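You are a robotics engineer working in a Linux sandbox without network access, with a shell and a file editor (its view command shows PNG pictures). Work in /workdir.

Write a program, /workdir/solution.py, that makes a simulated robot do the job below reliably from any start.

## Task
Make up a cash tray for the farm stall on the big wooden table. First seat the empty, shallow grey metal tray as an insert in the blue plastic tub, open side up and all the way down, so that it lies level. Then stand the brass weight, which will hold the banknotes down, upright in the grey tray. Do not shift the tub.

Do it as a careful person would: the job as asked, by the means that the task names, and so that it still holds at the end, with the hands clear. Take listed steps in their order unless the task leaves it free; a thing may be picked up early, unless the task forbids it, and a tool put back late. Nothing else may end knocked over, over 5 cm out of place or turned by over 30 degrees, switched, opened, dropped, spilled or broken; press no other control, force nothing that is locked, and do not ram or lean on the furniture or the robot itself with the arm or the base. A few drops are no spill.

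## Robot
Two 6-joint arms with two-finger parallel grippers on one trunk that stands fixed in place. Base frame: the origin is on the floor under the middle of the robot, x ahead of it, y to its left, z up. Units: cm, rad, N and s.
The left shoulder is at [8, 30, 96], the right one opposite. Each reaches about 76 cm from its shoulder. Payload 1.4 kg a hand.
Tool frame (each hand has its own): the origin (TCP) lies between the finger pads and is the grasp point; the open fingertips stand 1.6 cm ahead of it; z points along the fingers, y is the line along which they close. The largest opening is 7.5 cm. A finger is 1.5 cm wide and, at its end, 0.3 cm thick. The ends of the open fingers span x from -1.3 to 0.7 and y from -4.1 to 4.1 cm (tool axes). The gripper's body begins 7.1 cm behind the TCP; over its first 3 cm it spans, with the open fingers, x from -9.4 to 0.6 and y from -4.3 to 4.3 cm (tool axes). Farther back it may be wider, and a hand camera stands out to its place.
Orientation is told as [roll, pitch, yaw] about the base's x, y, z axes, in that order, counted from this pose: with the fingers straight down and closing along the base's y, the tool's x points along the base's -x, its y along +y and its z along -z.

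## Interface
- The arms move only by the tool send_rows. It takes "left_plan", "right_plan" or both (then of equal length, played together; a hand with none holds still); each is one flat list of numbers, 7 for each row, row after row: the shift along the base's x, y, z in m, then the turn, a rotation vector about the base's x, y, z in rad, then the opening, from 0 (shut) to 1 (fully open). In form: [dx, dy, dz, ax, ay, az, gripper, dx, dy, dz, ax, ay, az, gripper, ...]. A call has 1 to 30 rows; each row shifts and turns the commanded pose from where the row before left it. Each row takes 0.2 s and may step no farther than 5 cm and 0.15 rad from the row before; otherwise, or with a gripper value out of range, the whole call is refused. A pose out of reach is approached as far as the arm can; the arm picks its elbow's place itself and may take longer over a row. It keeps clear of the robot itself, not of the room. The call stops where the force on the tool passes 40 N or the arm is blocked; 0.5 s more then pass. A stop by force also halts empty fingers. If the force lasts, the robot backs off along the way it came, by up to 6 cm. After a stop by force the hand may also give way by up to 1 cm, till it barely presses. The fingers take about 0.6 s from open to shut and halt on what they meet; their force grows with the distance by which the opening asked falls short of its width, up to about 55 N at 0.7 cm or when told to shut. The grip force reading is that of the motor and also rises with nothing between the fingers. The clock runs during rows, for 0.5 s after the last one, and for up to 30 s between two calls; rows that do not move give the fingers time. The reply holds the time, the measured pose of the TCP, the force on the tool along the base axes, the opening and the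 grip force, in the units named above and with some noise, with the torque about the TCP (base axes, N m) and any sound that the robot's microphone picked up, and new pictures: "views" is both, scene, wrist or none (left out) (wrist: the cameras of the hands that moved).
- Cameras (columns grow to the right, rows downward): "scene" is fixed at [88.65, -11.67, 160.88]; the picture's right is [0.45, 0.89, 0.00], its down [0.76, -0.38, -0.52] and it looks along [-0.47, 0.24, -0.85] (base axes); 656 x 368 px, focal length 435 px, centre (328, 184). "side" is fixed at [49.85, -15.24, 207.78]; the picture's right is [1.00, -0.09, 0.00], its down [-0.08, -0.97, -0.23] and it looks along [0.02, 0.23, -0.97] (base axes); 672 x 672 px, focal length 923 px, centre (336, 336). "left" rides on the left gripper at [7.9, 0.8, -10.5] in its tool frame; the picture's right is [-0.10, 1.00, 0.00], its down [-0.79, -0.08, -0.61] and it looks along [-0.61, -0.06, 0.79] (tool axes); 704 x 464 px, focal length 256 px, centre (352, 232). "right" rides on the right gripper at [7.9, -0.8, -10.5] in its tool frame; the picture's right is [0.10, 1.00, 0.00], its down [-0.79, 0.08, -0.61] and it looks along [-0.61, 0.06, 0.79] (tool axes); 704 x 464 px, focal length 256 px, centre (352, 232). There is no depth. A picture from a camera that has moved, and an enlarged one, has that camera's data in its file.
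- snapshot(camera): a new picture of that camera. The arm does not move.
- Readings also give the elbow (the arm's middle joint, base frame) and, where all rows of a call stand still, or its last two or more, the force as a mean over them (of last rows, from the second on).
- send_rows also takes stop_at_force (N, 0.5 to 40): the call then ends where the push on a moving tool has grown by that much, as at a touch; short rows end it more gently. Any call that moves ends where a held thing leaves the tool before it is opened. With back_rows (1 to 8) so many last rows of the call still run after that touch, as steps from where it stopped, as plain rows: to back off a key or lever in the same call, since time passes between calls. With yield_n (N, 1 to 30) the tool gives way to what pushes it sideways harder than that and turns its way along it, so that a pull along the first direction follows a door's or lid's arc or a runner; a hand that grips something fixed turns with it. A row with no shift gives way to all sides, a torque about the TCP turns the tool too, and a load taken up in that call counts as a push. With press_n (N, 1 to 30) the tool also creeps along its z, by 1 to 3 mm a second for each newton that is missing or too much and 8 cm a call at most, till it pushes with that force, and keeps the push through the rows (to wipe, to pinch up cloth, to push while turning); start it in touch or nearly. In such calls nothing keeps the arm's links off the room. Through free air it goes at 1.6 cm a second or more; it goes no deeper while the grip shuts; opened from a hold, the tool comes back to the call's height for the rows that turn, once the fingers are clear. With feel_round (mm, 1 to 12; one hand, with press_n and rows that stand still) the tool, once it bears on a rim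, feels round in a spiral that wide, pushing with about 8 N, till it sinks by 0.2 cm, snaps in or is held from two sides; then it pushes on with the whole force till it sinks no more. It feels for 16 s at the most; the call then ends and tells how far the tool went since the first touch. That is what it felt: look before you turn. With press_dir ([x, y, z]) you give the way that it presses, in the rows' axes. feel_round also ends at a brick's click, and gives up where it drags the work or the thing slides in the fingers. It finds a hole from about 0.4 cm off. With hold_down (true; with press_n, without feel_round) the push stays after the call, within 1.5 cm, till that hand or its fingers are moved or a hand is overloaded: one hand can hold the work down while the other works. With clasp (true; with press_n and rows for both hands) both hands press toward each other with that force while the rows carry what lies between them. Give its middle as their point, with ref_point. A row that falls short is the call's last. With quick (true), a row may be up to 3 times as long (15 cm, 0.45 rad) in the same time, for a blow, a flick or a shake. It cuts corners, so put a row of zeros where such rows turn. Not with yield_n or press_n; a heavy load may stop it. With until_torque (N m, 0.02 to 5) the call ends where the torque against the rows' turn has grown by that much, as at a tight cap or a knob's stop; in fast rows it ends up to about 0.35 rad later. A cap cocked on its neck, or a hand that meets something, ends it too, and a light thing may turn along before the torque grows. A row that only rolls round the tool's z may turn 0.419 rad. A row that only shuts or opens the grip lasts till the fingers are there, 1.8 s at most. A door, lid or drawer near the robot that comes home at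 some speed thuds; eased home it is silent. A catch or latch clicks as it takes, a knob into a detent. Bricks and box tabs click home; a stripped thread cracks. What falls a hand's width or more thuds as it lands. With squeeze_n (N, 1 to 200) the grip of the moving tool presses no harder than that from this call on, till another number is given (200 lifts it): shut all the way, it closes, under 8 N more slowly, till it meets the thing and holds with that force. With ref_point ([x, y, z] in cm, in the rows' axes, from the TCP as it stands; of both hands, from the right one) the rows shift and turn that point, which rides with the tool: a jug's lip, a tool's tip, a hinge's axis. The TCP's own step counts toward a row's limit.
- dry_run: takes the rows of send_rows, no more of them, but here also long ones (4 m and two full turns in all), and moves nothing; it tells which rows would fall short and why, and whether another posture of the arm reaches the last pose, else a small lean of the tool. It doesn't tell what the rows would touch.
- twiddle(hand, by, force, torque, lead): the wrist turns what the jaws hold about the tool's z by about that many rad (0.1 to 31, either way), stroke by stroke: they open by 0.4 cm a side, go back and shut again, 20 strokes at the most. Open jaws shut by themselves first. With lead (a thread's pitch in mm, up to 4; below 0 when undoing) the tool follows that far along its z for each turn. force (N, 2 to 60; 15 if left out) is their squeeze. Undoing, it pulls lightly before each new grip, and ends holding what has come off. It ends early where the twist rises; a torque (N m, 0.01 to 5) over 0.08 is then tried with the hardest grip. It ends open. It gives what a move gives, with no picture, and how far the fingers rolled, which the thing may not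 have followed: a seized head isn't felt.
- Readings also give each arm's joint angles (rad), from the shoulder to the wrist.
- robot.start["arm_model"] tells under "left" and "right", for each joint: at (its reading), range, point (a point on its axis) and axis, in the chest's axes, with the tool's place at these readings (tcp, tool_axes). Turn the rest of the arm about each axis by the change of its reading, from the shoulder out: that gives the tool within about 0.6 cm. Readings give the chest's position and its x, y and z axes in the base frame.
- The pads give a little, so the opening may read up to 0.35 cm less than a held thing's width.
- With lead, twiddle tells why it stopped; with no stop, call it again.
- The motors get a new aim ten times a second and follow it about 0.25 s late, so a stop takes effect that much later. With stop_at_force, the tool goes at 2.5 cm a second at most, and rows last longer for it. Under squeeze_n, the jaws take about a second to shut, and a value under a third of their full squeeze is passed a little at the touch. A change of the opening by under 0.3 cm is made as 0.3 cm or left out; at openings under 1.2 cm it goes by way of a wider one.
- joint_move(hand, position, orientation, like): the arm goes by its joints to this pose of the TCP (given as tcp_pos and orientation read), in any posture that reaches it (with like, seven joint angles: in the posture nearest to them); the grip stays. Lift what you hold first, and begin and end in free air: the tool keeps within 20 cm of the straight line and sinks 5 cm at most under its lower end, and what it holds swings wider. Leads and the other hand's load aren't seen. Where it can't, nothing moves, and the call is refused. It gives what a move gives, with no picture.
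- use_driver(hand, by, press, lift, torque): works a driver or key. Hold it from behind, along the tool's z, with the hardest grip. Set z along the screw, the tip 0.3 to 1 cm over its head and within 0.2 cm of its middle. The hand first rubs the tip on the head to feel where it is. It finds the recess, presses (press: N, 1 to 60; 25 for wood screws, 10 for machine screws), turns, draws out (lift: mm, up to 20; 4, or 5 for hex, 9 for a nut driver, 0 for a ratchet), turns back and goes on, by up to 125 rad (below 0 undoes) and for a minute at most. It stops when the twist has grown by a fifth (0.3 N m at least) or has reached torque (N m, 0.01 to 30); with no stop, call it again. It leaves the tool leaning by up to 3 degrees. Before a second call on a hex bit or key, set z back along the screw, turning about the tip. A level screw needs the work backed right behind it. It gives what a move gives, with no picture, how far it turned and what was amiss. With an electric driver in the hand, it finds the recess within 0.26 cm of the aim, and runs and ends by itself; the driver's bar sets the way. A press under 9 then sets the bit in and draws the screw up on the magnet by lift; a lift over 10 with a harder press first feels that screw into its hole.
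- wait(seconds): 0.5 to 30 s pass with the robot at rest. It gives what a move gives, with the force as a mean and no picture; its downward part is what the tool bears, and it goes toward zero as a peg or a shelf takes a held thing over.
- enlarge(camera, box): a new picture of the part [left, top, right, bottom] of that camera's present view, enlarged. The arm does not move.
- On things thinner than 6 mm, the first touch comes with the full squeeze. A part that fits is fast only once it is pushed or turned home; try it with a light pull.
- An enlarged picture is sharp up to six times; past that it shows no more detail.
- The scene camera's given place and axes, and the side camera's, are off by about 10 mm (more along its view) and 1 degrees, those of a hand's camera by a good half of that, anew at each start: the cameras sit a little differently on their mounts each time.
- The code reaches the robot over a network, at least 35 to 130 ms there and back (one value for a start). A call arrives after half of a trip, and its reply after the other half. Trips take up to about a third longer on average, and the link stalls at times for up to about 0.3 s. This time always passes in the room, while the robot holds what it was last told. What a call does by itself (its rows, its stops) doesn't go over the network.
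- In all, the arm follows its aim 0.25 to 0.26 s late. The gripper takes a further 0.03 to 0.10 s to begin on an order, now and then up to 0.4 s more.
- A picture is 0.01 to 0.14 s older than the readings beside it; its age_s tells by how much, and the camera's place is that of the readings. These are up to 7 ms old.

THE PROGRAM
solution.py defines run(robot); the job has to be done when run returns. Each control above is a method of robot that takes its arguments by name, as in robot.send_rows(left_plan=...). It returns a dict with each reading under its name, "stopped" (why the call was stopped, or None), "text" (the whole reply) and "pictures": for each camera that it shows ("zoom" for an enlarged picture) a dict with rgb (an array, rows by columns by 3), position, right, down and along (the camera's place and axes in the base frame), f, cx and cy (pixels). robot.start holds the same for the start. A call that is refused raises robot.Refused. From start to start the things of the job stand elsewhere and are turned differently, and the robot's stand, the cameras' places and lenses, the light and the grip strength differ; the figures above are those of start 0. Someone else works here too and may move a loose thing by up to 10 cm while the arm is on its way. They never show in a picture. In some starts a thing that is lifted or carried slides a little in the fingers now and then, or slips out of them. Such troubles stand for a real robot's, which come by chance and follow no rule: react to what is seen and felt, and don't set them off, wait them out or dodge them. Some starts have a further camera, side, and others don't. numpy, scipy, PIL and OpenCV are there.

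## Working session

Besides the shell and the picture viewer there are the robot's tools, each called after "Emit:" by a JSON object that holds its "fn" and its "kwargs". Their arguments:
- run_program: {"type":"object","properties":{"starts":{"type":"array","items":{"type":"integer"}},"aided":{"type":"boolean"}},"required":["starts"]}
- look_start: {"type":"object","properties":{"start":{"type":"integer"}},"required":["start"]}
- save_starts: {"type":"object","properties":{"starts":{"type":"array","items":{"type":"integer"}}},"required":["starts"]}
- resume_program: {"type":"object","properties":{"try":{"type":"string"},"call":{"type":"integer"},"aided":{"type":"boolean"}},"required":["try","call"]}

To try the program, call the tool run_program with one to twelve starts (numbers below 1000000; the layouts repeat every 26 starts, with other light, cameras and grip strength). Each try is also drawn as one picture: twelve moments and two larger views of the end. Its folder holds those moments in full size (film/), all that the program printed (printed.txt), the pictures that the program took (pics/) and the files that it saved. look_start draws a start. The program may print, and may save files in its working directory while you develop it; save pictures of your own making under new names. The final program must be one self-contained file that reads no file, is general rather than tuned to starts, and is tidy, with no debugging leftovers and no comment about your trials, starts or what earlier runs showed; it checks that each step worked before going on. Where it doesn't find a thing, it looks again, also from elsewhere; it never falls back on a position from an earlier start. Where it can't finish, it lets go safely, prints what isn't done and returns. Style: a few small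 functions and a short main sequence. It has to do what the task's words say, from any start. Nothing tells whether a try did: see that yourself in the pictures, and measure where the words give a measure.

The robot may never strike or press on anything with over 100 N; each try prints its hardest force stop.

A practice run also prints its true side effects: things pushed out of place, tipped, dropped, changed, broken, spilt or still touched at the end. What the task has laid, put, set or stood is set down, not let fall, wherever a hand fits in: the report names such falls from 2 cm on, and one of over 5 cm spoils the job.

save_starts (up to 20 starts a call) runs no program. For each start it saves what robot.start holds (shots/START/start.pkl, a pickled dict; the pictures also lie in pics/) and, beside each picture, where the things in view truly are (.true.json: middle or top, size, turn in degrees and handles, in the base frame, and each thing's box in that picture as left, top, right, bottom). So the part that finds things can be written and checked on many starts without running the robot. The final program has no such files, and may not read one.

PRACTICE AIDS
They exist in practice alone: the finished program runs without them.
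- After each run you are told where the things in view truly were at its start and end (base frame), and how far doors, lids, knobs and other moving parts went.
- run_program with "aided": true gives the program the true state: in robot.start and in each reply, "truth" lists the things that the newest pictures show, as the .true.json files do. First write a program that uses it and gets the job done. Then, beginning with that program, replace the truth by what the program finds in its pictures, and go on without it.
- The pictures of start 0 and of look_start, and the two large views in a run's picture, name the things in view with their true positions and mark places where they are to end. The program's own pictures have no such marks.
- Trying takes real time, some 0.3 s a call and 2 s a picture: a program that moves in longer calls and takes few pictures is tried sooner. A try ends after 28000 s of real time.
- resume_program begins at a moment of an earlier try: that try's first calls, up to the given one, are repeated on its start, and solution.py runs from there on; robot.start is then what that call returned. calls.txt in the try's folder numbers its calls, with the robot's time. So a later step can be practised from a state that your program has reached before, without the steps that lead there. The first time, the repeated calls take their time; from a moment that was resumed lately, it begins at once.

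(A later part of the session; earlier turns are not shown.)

```bash
cd /workdir; grep -n "" runs/014_start35/out.txt | cut -c1-220 | sed -n 1,170p
```

```text
1:MODE {'tray': (3, 8, 0, 0), 'weight': (20, 5, 30, 180)}
2:   move right z=100.0 calls 1 err [0.06 0.03 0.14][-0.0 0.6 -0.4] lead [-0.06 -0.03 -0.14][0.0 -0.6 0.4] m 9.0
3:FIND call 3 tub [55.04 2.92 80.00] yaw 175.1 tilt 0.0 | err [-0.36 0.32 0.00] yaw -0.9 T tilt None
4:FIND call 3 tray [57.61 26.26 80.00] yaw 65.0 tilt 0.0 | err [-0.09 0.26 0.00] yaw -0.0 T tilt 0
5:FIND call 3 weight [56.24 -23.44 80.00] yaw 0.1 tilt 0.0 | err [-0.46 0.26 -0.05] yaw -51.9 T tilt 0
6:CAL tub:0.88/0.87/0.85/0.00/0.87/0.00 tray:0.77/0.52/0.74/0.69/0.00/0.00 weight:0.00/0.00/0.00/0.00/0.71/0.72
7:      tub [55.57 2.77 80.00] yaw 175.7 tilt 0.0 | err [0.17 0.17 -0.00] yaw -0.3 T tilt None
8:      tray [57.95 25.95 80.00] yaw 64.7 tilt 0.0 | err [0.25 -0.05 0.00] yaw -0.3 T tilt 0
9:      weight [56.80 -23.45 80.00] yaw 0.1 tilt 0.0 | err [0.10 0.25 -0.05] yaw -51.9 T tilt 0
10:   move left z=96.0 calls 2 err [0.02 0.04 -0.01][-0.0 -0.1 0.0] lead [0.28 -0.01 -0.18][0.3 0.2 0.2] m 6.7
11: SURVEY left 24.0 mount [-0.45 0.33 0.49][-0.1 0.1 -0.1] hand [0.51 0.10 0.16][-0.0 4.1 0.6] tub:0.57 tray:0.75 weight:0.34
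12:   move left z=100.0 calls 2 err [-0.15 -0.08 -0.08][0.2 0.3 0.1] lead [0.02 -0.13 0.28][-0.4 -0.0 -0.0] m 10.0
13:   move right z=96.0 calls 2 err [0.00 -0.07 -0.08][0.2 0.1 -0.1] lead [0.26 0.17 -0.02][-0.5 0.4 0.1] m 6.5
14: SURVEY right -24.0 mount [-1.58 0.48 0.92][0.0 0.0 -0.1] hand [-0.34 0.07 -0.07][-1.3 2.1 0.3] tub:0.78 tray:0.67 weight:0.69
15:   move right z=100.0 calls 2 err [-0.06 0.09 -0.02][0.4 0.1 -0.2] lead [-0.12 0.23 -0.17][0.2 -0.3 0.2] m 9.7
16:PLAN tray call 21 left tcp [-7.3 0.0 2.2] r=50.0 yaw,lean,tilt=[-13 25 -0] m=10.7 -> rest [-0.7 0.0 0.4] tip 0 cpu 0.1
17:   move left z=91.0 calls 1 err [-0.32 -0.08 0.27][-0.1 0.1 0.4] lead [0.22 -0.01 0.01][-0.2 0.2 -0.4] m 7.8
18:   move left z=88.2 calls 2 err [0.09 -0.08 -0.15][-0.1 -0.1 -0.3] lead [-0.20 0.20 -0.22][0.1 1.0 -0.1] m 8.9
19: LOOK 0 call 27 t=35.2 cpu 1.6 left tub:0.85/0.00/0.65 tray:0.74/0.14/0.73 hand+[-0.46 0.22 -0.54][-1.4 -0.6 0.1] w=3.25
20:      tub [55.58 2.77 80.00] yaw 175.9 tilt 0.0 | err [0.18 0.17 -0.00] yaw -0.1 T tilt None
21:      tray [57.98 26.00 80.00] yaw 64.5 tilt 0.0 | err [0.28 -0.00 0.00] yaw -0.5 T tilt 0
22:   move left z=84.5 calls 2 err [-0.06 0.11 -0.10][0.2 0.5 0.1] lead [0.10 -0.09 -0.19][0.2 -0.5 -0.1] m 9.1
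23: LOOK 1 call 32 t=39.5 cpu 1.8 left tub:0.86/0.00/0.66 tray:0.74/0.00/0.71 hand+[0.09 0.18 0.01][0.0 -0.1 0.1] w=3.25
24:      tub [55.57 2.77 80.00] yaw 175.9 tilt 0.0 | err [0.17 0.17 -0.00] yaw -0.1 T tilt None
25:      tray [57.97 26.00 80.00] yaw 64.8 tilt 0.0 | err [0.27 -0.00 0.00] yaw -0.2 T tilt 0
26:   move left z=82.2 calls 2 err [0.05 0.07 -0.02][-0.0 -0.2 0.0] lead [-0.24 -0.10 -0.66][0.2 0.7 0.2] m 9.8
27: LOOK 2 call 37 t=43.9 cpu 1.5 left tub:0.85/0.00/0.69 tray:0.74/0.62/0.65 hand+[0.05 -0.04 0.01][0.2 -0.1 -0.1] w=3.25
28:      tub [55.57 2.77 80.00] yaw 175.9 tilt 0.0 | err [0.17 0.17 -0.00] yaw -0.1 T tilt None
29:      tray [58.00 26.03 80.00] yaw 64.9 tilt 0.0 | err [0.30 0.03 0.00] yaw -0.1 T tilt 0
30:   move left z=82.2 calls 0 err [0.07 0.00 -0.01][0.1 -0.4 -0.2] lead [-0.33 -0.04 -0.69][0.2 0.9 0.1] m 9.8
31:   grip 0 -> 0.26 drift [-0.12 0.01 0.06][0.3 0.0 -0.0] at z=82.25
32:   move left z=83.3 calls 6 err [0.09 -0.02 0.17][-0.2 -0.4 0.1] lead [0.69 0.06 1.42][0.1 -2.4 -0.2] m 9.5
33:   move left z=85.8 calls 3 err [0.18 -0.08 0.29][-0.1 -0.4 -0.2] lead [0.49 0.06 1.23][0.3 -1.9 0.2] m 8.6
34: LOOK 3 call 50 t=54.9 cpu 1.5 left tub:0.86/0.00/0.64 tray:0.71/0.54/0.60 hand+[0.07 -0.01 -0.10][-0.1 0.1 0.3] w=0.26
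35:      tub [55.58 2.77 80.00] yaw 175.9 tilt 0.0 | err [0.18 0.17 -0.00] yaw -0.1 T tilt None
36:      tray [58.23 25.85 83.79] yaw 64.7 tilt 0.6 | err [0.42 -0.05 0.09] yaw -0.3 T tilt 0
37:      grasp [0.08 0.03 -0.03][0.2 -0.2 0.0]
38:   move left z=90.2 calls 2 err [0.03 0.03 0.17][0.1 0.1 0.0] lead [0.67 0.11 1.73][-0.2 -2.7 0.2] m 6.8
39: LOOK 4 call 55 t=59.2 cpu 1.6 left tub:0.86/0.00/0.64 tray:0.69/0.00/0.57 hand+[0.08 -0.21 0.16][0.2 -0.1 -0.6] w=0.26
40:      tub [55.59 2.78 80.00] yaw 176.0 tilt 0.0 | err [0.19 0.18 -0.00] yaw -0.0 T tilt None
41:      tray [58.18 25.82 88.34] yaw 64.4 tilt 0.2 | err [0.48 -0.09 0.14] yaw -0.6 T tilt 1
42:      grasp [0.08 0.06 -0.01][0.2 -0.3 -0.0]
43:PLAN tray call 55 left tcp [-7.3 0.1 2.2] r=50.1 yaw,lean,tilt=[-13 25 0] m=6.9 -> rest [-0.7 -0.0 0.4] tip 0 cpu 0.1 r=50.6 yaw,lean,tilt=[-62 25 0] m=5.4
44:   move left z=90.1 calls 3 err [0.03 -0.02 0.04][0.2 -0.2 -0.2] lead [0.23 -0.24 0.16][-0.7 -0.8 -0.6] m 3.7
45:   grip 7.5 -> 7.5 drift [0.33 -0.19 -0.07][-0.5 -0.9 -0.1] at z=90.11
46:   move left z=92.6 calls 1 err [0.06 -0.06 0.42][-0.3 -0.5 -0.2] lead [-0.06 0.06 -0.42][0.3 0.5 0.2] m 2.7
47:INJECT tray [57.2  5.1 88. ]
48:PRINT the tray was dropped for practice; looking again
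49:   grip 7.5 -> 7.5 drift [0.00 -0.01 0.01][-0.1 -0.1 0.0] at z=93.04
50:   move left z=94.5 calls 2 err [-0.04 0.07 -0.21][0.3 0.5 -0.2] lead [0.07 -0.01 -0.51][0.3 0.5 0.4] m 1.9
51:   move left z=100.5 calls 1 err [0.24 0.01 -0.83][-0.9 -2.0 -0.0] lead [-1.47 0.73 0.32][1.2 2.5 0.4] m 0.3
52:   move left z=100.0 calls 2 err [-0.27 -0.15 0.10][-0.2 0.3 0.3] lead [-0.07 0.22 -0.50][0.2 0.2 0.8] m 9.9
53:FIND call 68 tub [55.70 2.82 80.00] yaw 176.2 tilt 0.0 | err [0.30 0.12 0.00] yaw -0.8 T tilt None
54:FIND call 68 tray [56.11 2.84 80.40] yaw -1.5 tilt 0.0 | err [0.51 0.14 0.00] yaw -0.5 T tilt 0
55:FIND call 68 weight [56.78 -23.34 80.00] yaw 0.0 tilt 0.0 | err [0.08 0.36 -0.05] yaw -52.0 T tilt 0
56:EXAMINE call 70 tray [55.94 2.74 80.40] yaw -1.6 tilt 0.0 | err [0.34 0.04 0.00] yaw -0.6 T tilt 0 axis [0.00 0.00 1.00] cpu 1.2
57:PLAN tray call 70 left tcp [-7.3 0.0 2.2] r=50.5 yaw,lean,tilt=[-59 20 0] m=4.9 -> rest [-0.7 0.0 0.4] tip 0 cpu 0.2
58:   move left z=91.0 calls 1 err [0.16 0.08 0.33][-0.0 -0.8 1.0] lead [0.04 0.04 -0.83][0.3 0.7 -0.2] m 2.3
59:   move left z=88.6 calls 2 err [-0.20 0.06 -0.94][0.4 0.9 -0.1] lead [0.13 0.05 -0.19][-0.4 -0.3 0.1] m 3.3
60: LOOK 5 call 76 t=89.6 cpu 2.7 left tub:0.90/0.60/0.72 tray:0.79/0.00/0.59 weight:0.72/0.00/0.59 hand+[-0.02 0.44 -0.20][-0.8 0.4 1.4] w=0.95
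61:      tub [55.61 2.83 80.00] yaw 176.8 tilt 0.0 | err [0.21 0.13 -0.00] yaw -0.2 T tilt None
62:      tray [55.73 2.67 80.40] yaw -1.2 tilt 0.0 | err [0.13 -0.03 0.00] yaw -0.2 T tilt 0
63:   move left z=84.9 calls 1 err [-0.09 -0.06 0.09][-0.8 0.1 0.0] lead [0.14 0.14 -0.27][0.3 -0.4 0.1] m 4.1
64: LOOK 6 call 80 t=93.9 cpu 2.5 left tub:0.90/0.73/0.70 tray:0.82/0.00/0.66 weight:0.72/0.00/0.56 hand+[0.15 0.12 -0.01][-0.1 -0.1 0.2] w=0.95
65:      tub [55.60 2.83 80.00] yaw 176.8 tilt 0.0 | err [0.20 0.13 -0.00] yaw -0.2 T tilt None
66:      tray [55.70 2.70 80.40] yaw -1.1 tilt 0.0 | err [0.10 -0.00 0.00] yaw -0.1 T tilt 0
67:   move left z=82.6 calls 3 err [0.15 -0.01 1.26][-0.1 -0.3 0.2] lead [-0.38 0.18 -2.46][1.5 1.3 -0.3] m 4.4
68: LOOK 7 call 86 t=99.8 cpu 2.5 left tub:0.89/0.75/0.71 tray:0.82/0.00/0.72 weight:0.68/0.00/0.60 hand+[0.13 0.05 0.08][-0.7 -0.3 0.1] w=0.95
69:      tub [55.60 2.82 80.00] yaw 176.8 tilt 0.0 | err [0.20 0.12 -0.00] yaw -0.2 T tilt None
70:      tray [55.70 2.69 80.40] yaw -1.2 tilt 0.0 | err [0.10 -0.01 0.00] yaw -0.2 T tilt 0
71:   move left z=82.6 calls 3 err [0.15 -0.01 1.33][0.1 -0.2 0.2] lead [-0.92 0.21 -2.53][1.4 2.2 -0.2] m 4.2
72:PRINT the fingers did not get down to the tray; looking again
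73:   move left z=91.0 calls 1 err [-0.99 0.20 -0.32][1.1 1.7 -0.4] lead [0.07 0.01 -0.88][0.3 0.6 0.3] m 1.7
74:   move left z=100.0 calls 2 err [-0.18 -0.11 -0.27][-0.2 0.5 0.1] lead [0.21 0.22 -0.32][0.2 0.1 0.8] m 9.4
75:FIND call 94 tub [55.70 2.81 80.00] yaw 176.3 tilt 0.0 | err [0.30 0.11 0.00] yaw -0.7 T tilt None
76:FIND call 94 tray [56.13 2.85 80.40] yaw -1.9 tilt 0.0 | err [0.53 0.25 0.00] yaw -0.9 T tilt 0
77:FIND call 94 weight [56.77 -23.34 80.00] yaw 0.1 tilt 0.0 | err [0.07 0.36 -0.05] yaw -51.9 T tilt 0
78:EXAMINE call 96 tray [55.95 2.73 80.40] yaw -1.6 tilt 0.0 | err [0.35 0.13 0.00] yaw -0.6 T tilt 0 axis [0.00 0.00 1.00] cpu 1.3
79:PRINT the tray is in the tub
80:PLAN weight call 96 right tcp [0.0 0.0 2.4] r=51.2 yaw,lean,tilt=[-7 40 0] m=14.2 -> rest [0.0 0.0 0.3] tip 0 cpu 0.3
81:   move right z=91.0 calls 1 err [-0.68 -0.08 -0.17][0.5 -0.0 0.4] lead [0.43 0.14 0.00][-0.2 -0.1 -0.2] m 12.0
82:   move right z=89.9 calls 1 err [0.12 -0.03 0.00][0.1 0.3 0.3] lead [0.31 0.18 0.00][-0.3 -0.4 -0.5] m 11.7
83: LOOK 8 call 101 t=120.8 cpu 1.9 right tub:0.88/0.00/0.82 tray:0.77/0.00/0.25 weight:0.69/0.66/0.80 hand+[0.01 -0.12 -0.48][-0.8 0.1 0.3] w=7.5
84:      tray [55.84 2.71 80.40] yaw -1.3 tilt 0.0 | err [0.24 0.11 0.00] yaw -0.3 T tilt 0
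85:      weight [56.81 -23.43 80.00] yaw 0.1 tilt 0.0 | err [0.11 0.27 -0.05] yaw -51.9 T tilt 0
86:   move right z=86.9 calls 2 err [0.08 0.02 -0.05][0.1 -0.2 -0.3] lead [-0.30 0.06 -0.63][-0.1 0.8 -0.0] m 13.2
87: LOOK 9 call 106 t=125.2 cpu 1.8 right tub:0.88/0.00/0.79 tray:0.79/0.00/0.00 weight:0.71/0.00/0.77 hand+[-0.08 -0.05 -0.04][-0.0 -0.1 -0.1] w=7.5
88:      tray [55.73 2.71 80.40] yaw -1.2 tilt 0.0 | err [0.13 0.11 0.00] yaw -0.2 T tilt 0
89:      weight [56.72 -23.45 80.00] yaw 0.1 tilt 0.0 | err [0.02 0.25 -0.05] yaw -51.9 T tilt 0
90:   move right z=82.4 calls 2 err [-0.01 0.05 0.03][0.0 -0.1 -0.2] lead [-0.24 0.16 -0.94][-0.2 0.8 0.7] m 14.2
91: LOOK 10 call 111 t=129.9 cpu 1.8 right tub:0.88/0.00/0.74 tray:0.79/0.00/0.00 weight:0.73/0.00/0.72 hand+[-0.07 -0.02 0.07][-0.3 0.1 -0.1] w=7.5
92:      tray [55.68 2.72 80.40] yaw -1.2 tilt 0.0 | err [0.08 0.12 0.00] yaw -0.2 T tilt 0
93:      weight [56.73 -23.40 80.00] yaw 0.1 tilt 0.0 | err [0.03 0.30 -0.05] yaw -51.9 T tilt 0
94:   move right z=82.4 calls 0 err [-0.08 -0.02 0.09][-0.3 0.0 -0.3] lead [-0.21 0.13 -0.95][-0.1 0.8 0.7] m 14.2
95:   grip 0 -> 4.23 drift [0.03 -0.02 -0.03][-0.0 0.0 -0.0] at z=82.46
96:   move right z=83.5 calls 6 err [-0.60 -0.12 -0.67][-0.2 1.2 -0.0] lead [2.21 0.55 3.75][0.9 -6.8 0.5] m 13.8
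97:   move right z=86.0 calls 3 err [0.00 -0.01 0.16][0.1 0.1 -0.0] lead [1.93 0.33 3.82][0.5 -6.8 -0.1] m 12.9
98: LOOK 11 call 124 t=142.1 cpu 1.7 right tub:0.88/0.00/0.78 tray:0.79/0.00/0.00 weight:0.66/0.00/0.70 hand+[-0.11 0.09 -0.20][-0.1 -0.2 0.3] w=4.23
99:      tray [55.68 2.72 80.40] yaw -1.2 tilt 0.0 | err [0.08 0.12 0.00] yaw -0.2 T tilt 0
100:      weight [56.67 -23.33 83.44] yaw 0.4 tilt 0.1 | err [0.07 0.26 0.09] yaw -52.6 T tilt 0
101:      grasp [-0.10 -0.01 0.09][-0.3 0.1 -0.3]
102:   move right z=90.5 calls 2 err [-0.06 0.03 -0.13][-0.1 0.4 0.2] lead [1.88 0.35 4.38][0.6 -7.4 -0.6] m 10.9
103: LOOK 12 call 129 t=146.7 cpu 1.8 right tub:0.87/0.00/0.81 tray:0.78/0.00/0.47 weight:0.68/0.00/0.72 hand+[-0.07 0.08 -0.07][0.0 0.2 0.2] w=4.23
104:      tray [55.81 2.71 80.40] yaw -1.2 tilt 0.0 | err [0.21 0.11 0.00] yaw -0.2 T tilt 0
105:      weight [56.59 -23.29 87.78] yaw 0.5 tilt 0.7 | err [0.03 0.31 0.03] yaw -52.5 T tilt 1
106:      grasp [-0.12 -0.01 0.10][-0.3 0.1 -0.3]
107:PLAN weight call 129 right tcp [-0.1 -0.0 2.5] r=50.9 yaw,lean,tilt=[-7 39 -0] m=11.4 -> rest [0.0 0.0 0.3] tip 0 cpu 0.2 r=59.5 yaw,lean,tilt=[13 40 -0] m=5.2
108:   move right z=90.4 calls 3 err [0.07 0.14 0.24][0.1 -0.2 0.3] lead [1.46 0.51 2.25][1.2 -5.0 0.1] m 9.3
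109:   move right z=87.1 calls 3 err [0.04 -0.03 -0.57][-0.2 0.6 -0.1] lead [1.88 0.62 4.88][2.0 -9.2 -0.0] m 21.9
110:   grip 7.5 -> 7.5 drift [1.24 0.31 2.80][1.5 -6.1 -0.1] at z=89.35
111:   move right z=91.8 calls 1 err [0.40 0.14 1.21][0.6 -2.4 -0.0] lead [-0.40 -0.14 -1.21][-0.6 2.4 0.0] m 21.8
112:INJECT weight [ 57.6 -17.1  85. ]
113:PRINT the weight was dropped for practice; looking again
114:   grip 7.5 -> 7.5 drift [0.01 0.01 -0.01][-0.0 -0.0 0.1] at z=93.05
115:   move right z=94.6 calls 1 err [0.01 0.08 0.12][0.0 0.0 0.2] lead [-0.42 -0.23 -1.32][-0.6 2.3 -0.2] m 21.5
116:   move right z=100.6 calls 1 err [0.03 -0.04 -0.04][0.0 -0.1 0.1] lead [-0.45 -0.19 -1.16][-0.6 2.4 -0.4] m 19.4
117:   move right z=100.0 calls 2 err [-0.12 0.14 0.74][-0.2 -0.5 -0.4] lead [-0.39 -0.48 -1.94][1.6 2.5 0.3] m 9.2
118:FIND call 144 tub [55.70 2.81 80.00] yaw 176.2 tilt 0.0 | err [0.30 0.11 0.00] yaw -0.8 T tilt None
119:FIND call 144 tray [56.13 2.80 80.40] yaw -1.7 tilt 0.0 | err [0.53 0.20 0.00] yaw -0.7 T tilt 0
120:FIND call 144 weight [59.50 -17.01 80.00] yaw 0.0 tilt 0.0 | err [0.10 0.29 -0.05] yaw -64.0 T tilt 0
121:EXAMINE call 146 weight [59.53 -17.11 80.00] yaw 4.2 tilt 0.0 | err [0.13 0.19 -0.05] yaw -59.8 T tilt 0 axis [0.00 0.00 1.00] cpu 1.3
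122:PLAN weight call 146 right tcp [0.0 0.0 2.4] r=55.1 yaw,lean,tilt=[3 45 0] m=12.1 -> rest [0.0 0.0 0.3] tip 0 cpu 0.3
123:   move right z=91.0 calls 1 err [0.61 -0.33 1.31][-0.0 -0.9 0.5] lead [-0.44 -0.27 -2.51][-1.2 3.1 -0.2] m 9.1
124:   move right z=89.9 calls 2 err [-0.16 0.00 0.55][-0.5 -0.3 -0.1] lead [-0.63 -0.16 -1.75][-0.7 2.6 -0.3] m 10.3
125: LOOK 13 call 152 t=178.5 cpu 2.7 right tub:0.88/0.87/0.82 tray:0.75/0.77/0.63 weight:0.71/0.34/0.72 hand+[0.19 -0.26 0.01][0.0 0.6 -0.0] w=7.5
126:      tray [55.79 2.74 80.40] yaw -1.5 tilt 0.0 | err [0.19 0.14 0.00] yaw -0.5 T tilt 0
127:      weight [59.50 -17.07 80.00] yaw 3.9 tilt 0.0 | err [0.10 0.23 -0.05] yaw -60.1 T tilt 0
128:   move right z=86.9 calls 3 err [-0.07 0.09 1.54][0.1 -1.1 0.1] lead [-0.68 -0.07 -2.74][-1.2 3.4 -0.6] m 11.5
129: LOOK 14 call 158 t=184.9 cpu 2.5 right tub:0.88/0.87/0.80 tray:0.81/0.74/0.57 weight:0.71/0.00/0.75 hand+[-0.01 -0.05 0.02][-0.0 -0.1 -0.1] w=7.5
130:      tray [55.71 2.75 80.40] yaw -1.5 tilt 0.0 | err [0.11 0.15 0.00] yaw -0.5 T tilt 0
131:      weight [59.48 -17.07 80.00] yaw 3.7 tilt 0.0 | err [0.08 0.23 -0.05] yaw -60.3 T tilt 0
132:   move right z=82.4 calls 3 err [-0.03 -0.00 1.54][-0.1 -1.4 -0.2] lead [-0.68 -0.16 -2.74][-1.1 3.7 -0.1] m 12.5
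133: LOOK 15 call 164 t=191.0 cpu 2.4 right tub:0.87/0.88/0.77 tray:0.81/0.74/0.00 weight:0.70/0.00/0.72 hand+[-0.08 -0.09 -0.04][-0.2 -0.0 0.2] w=7.5
134:      tray [55.71 2.74 80.40] yaw -1.5 tilt 0.0 | err [0.11 0.14 0.00] yaw -0.5 T tilt 0
135:      weight [59.48 -17.10 80.00] yaw 3.6 tilt 0.0 | err [0.08 0.20 -0.05] yaw -60.4 T tilt 0
136:   move right z=82.4 calls 3 err [0.01 -0.07 1.46][0.1 -1.4 0.0] lead [-0.49 0.02 -2.66][-0.9 3.7 -0.4] m 12.2
137:PRINT the fingers did not get down to the weight; looking again
138:   move right z=91.0 calls 1 err [0.01 0.00 -0.14][-0.2 0.2 -0.0] lead [-0.50 0.02 -1.06][-0.7 2.0 -0.4] m 10.5
139:   move right z=100.0 calls 2 err [-0.15 0.20 0.94][-0.1 -0.6 -0.3] lead [-0.45 -0.14 -2.14][2.3 2.8 0.0] m 8.9
140:FIND call 172 tub [55.70 2.81 80.00] yaw 176.2 tilt 0.0 | err [0.30 0.11 0.00] yaw -0.8 T tilt None
141:FIND call 172 tray [56.13 2.84 80.40] yaw -1.9 tilt 0.0 | err [0.53 0.24 0.00] yaw -0.9 T tilt 0
142:FIND call 172 weight [59.49 -17.00 80.00] yaw 0.0 tilt 0.0 | err [0.09 0.30 -0.05] yaw -64.0 T tilt 0
143:EXAMINE call 174 weight [59.53 -17.11 80.00] yaw -2.7 tilt 0.0 | err [0.13 0.19 -0.05] yaw -66.7 T tilt 0 axis [0.00 0.00 1.00] cpu 1.2
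144:PLAN weight call 174 right tcp [0.0 0.0 2.4] r=55.1 yaw,lean,tilt=[-16 40 0] m=10.1 -> rest [0.0 0.0 0.3] tip 0 cpu 0.3
145:   move right z=91.0 calls 1 err [0.09 -0.56 1.56][-0.9 -1.0 0.3] lead [-0.23 0.11 -2.76][-0.1 3.3 -0.3] m 7.3
146:   move right z=89.9 calls 2 err [0.12 0.08 1.89][-0.1 -1.5 0.0] lead [-0.60 -0.05 -3.09][-0.0 3.8 -0.5] m 7.9
147: LOOK 16 call 180 t=212.4 cpu 2.5 right tub:0.88/0.87/0.85 tray:0.73/0.78/0.67 weight:0.68/0.69/0.55 hand+[-0.06 0.11 -0.03][-0.4 -0.0 0.4] w=7.5
148:      tray [55.82 2.74 80.40] yaw -1.5 tilt 0.0 | err [0.22 0.14 0.00] yaw -0.5 T tilt 0
149:      weight [59.54 -17.12 80.00] yaw -2.6 tilt 0.0 | err [0.14 0.18 -0.05] yaw -66.6 T tilt 0
150:   move right z=86.9 calls 3 err [-0.03 0.00 1.44][-0.2 -1.4 -0.3] lead [-0.52 -0.40 -2.64][0.3 3.7 0.2] m 9.1
151: LOOK 17 call 186 t=218.5 cpu 2.5 right tub:0.87/0.87/0.83 tray:0.79/0.76/0.34 weight:0.69/0.36/0.77 hand+[-0.09 0.24 0.02][0.1 0.1 0.5] w=7.5
152:      tray [55.75 2.74 80.40] yaw -1.5 tilt 0.0 | err [0.15 0.14 0.00] yaw -0.5 T tilt 0
153:      weight [59.47 -17.14 80.00] yaw -2.6 tilt 0.0 | err [0.07 0.16 -0.05] yaw -66.6 T tilt 0
154:   move right z=82.4 calls 3 err [0.02 -0.04 1.54][-0.0 -1.4 0.1] lead [-0.80 -0.31 -2.74][0.3 3.7 -0.0] m 10.5
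155: LOOK 18 call 192 t=224.7 cpu 1.9 right tub:0.87/0.88/0.70 tray:0.81/0.74/0.00 weight:0.73/0.00/0.66 hand+[-0.05 -0.00 -0.06][-0.0 -0.1 -0.1] w=7.5
156:      tray [55.70 2.75 80.40] yaw -1.4 tilt 0.0 | err [0.10 0.15 0.00] yaw -0.4 T tilt 0
157:      weight [59.45 -17.06 80.00] yaw -2.6 tilt 0.0 | err [0.05 0.24 -0.05] yaw -66.6 T tilt 0
158:   move right z=82.4 calls 3 err [-0.03 -0.05 1.46][0.2 -1.3 0.1] lead [-0.69 -0.01 -2.66][0.2 3.6 -0.4] m 10.3
159:PRINT the fingers did not get down to the weight; looking again
160:   move right z=91.0 calls 1 err [-0.20 0.10 0.09][0.2 0.0 -0.1] lead [-0.49 -0.11 -1.29][0.0 2.2 -0.3] m 8.5
161:   move right z=100.0 calls 2 err [-0.22 0.26 1.09][0.2 -0.7 -0.4] lead [-0.46 -0.28 -2.29][2.1 3.0 0.2] m 8.9
162:FIND call 200 tub [55.70 2.81 80.00] yaw 176.2 tilt 0.0 | err [0.30 0.11 0.00] yaw -0.8 T tilt None
163:FIND call 200 tray [56.13 2.84 80.40] yaw -1.8 tilt 0.0 | err [0.53 0.24 0.00] yaw -0.8 T tilt 0
164:FIND call 200 weight [59.50 -17.02 80.00] yaw 0.0 tilt 0.0 | err [0.10 0.28 -0.05] yaw -64.0 T tilt 0
165:EXAMINE call 202 weight [59.53 -17.11 80.00] yaw -2.9 tilt 0.0 | err [0.13 0.19 -0.05] yaw -66.9 T tilt 0 axis [0.00 0.00 1.00] cpu 1.0
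166:PLAN weight call 202 right tcp [0.0 0.0 2.4] r=55.1 yaw,lean,tilt=[20 40 0] m=9.5 -> rest [0.0 0.0 0.3] tip 0 cpu 0.2
167:   move right z=91.0 calls 1 err [0.33 -0.31 1.41][0.5 -0.5 -0.2] lead [-0.35 -0.22 -2.61][-1.8 2.8 0.5] m 6.4
168:   move right z=89.9 calls 2 err [0.08 -0.01 1.33][0.1 -0.6 0.4] lead [-0.52 -0.15 -2.53][-2.1 2.9 -0.3] m 7.1
169: LOOK 19 call 208 t=245.0 cpu 2.2 right tub:0.88/0.85/0.83 tray:0.73/0.79/0.62 weight:0.70/0.62/0.73 hand+[0.14 -0.27 0.10][1.1 1.3 -0.3] w=7.5
170:      tray [55.81 2.75 80.40] yaw -1.5 tilt 0.0 | err [0.21 0.15 0.00] yaw -0.5 T tilt 0
```

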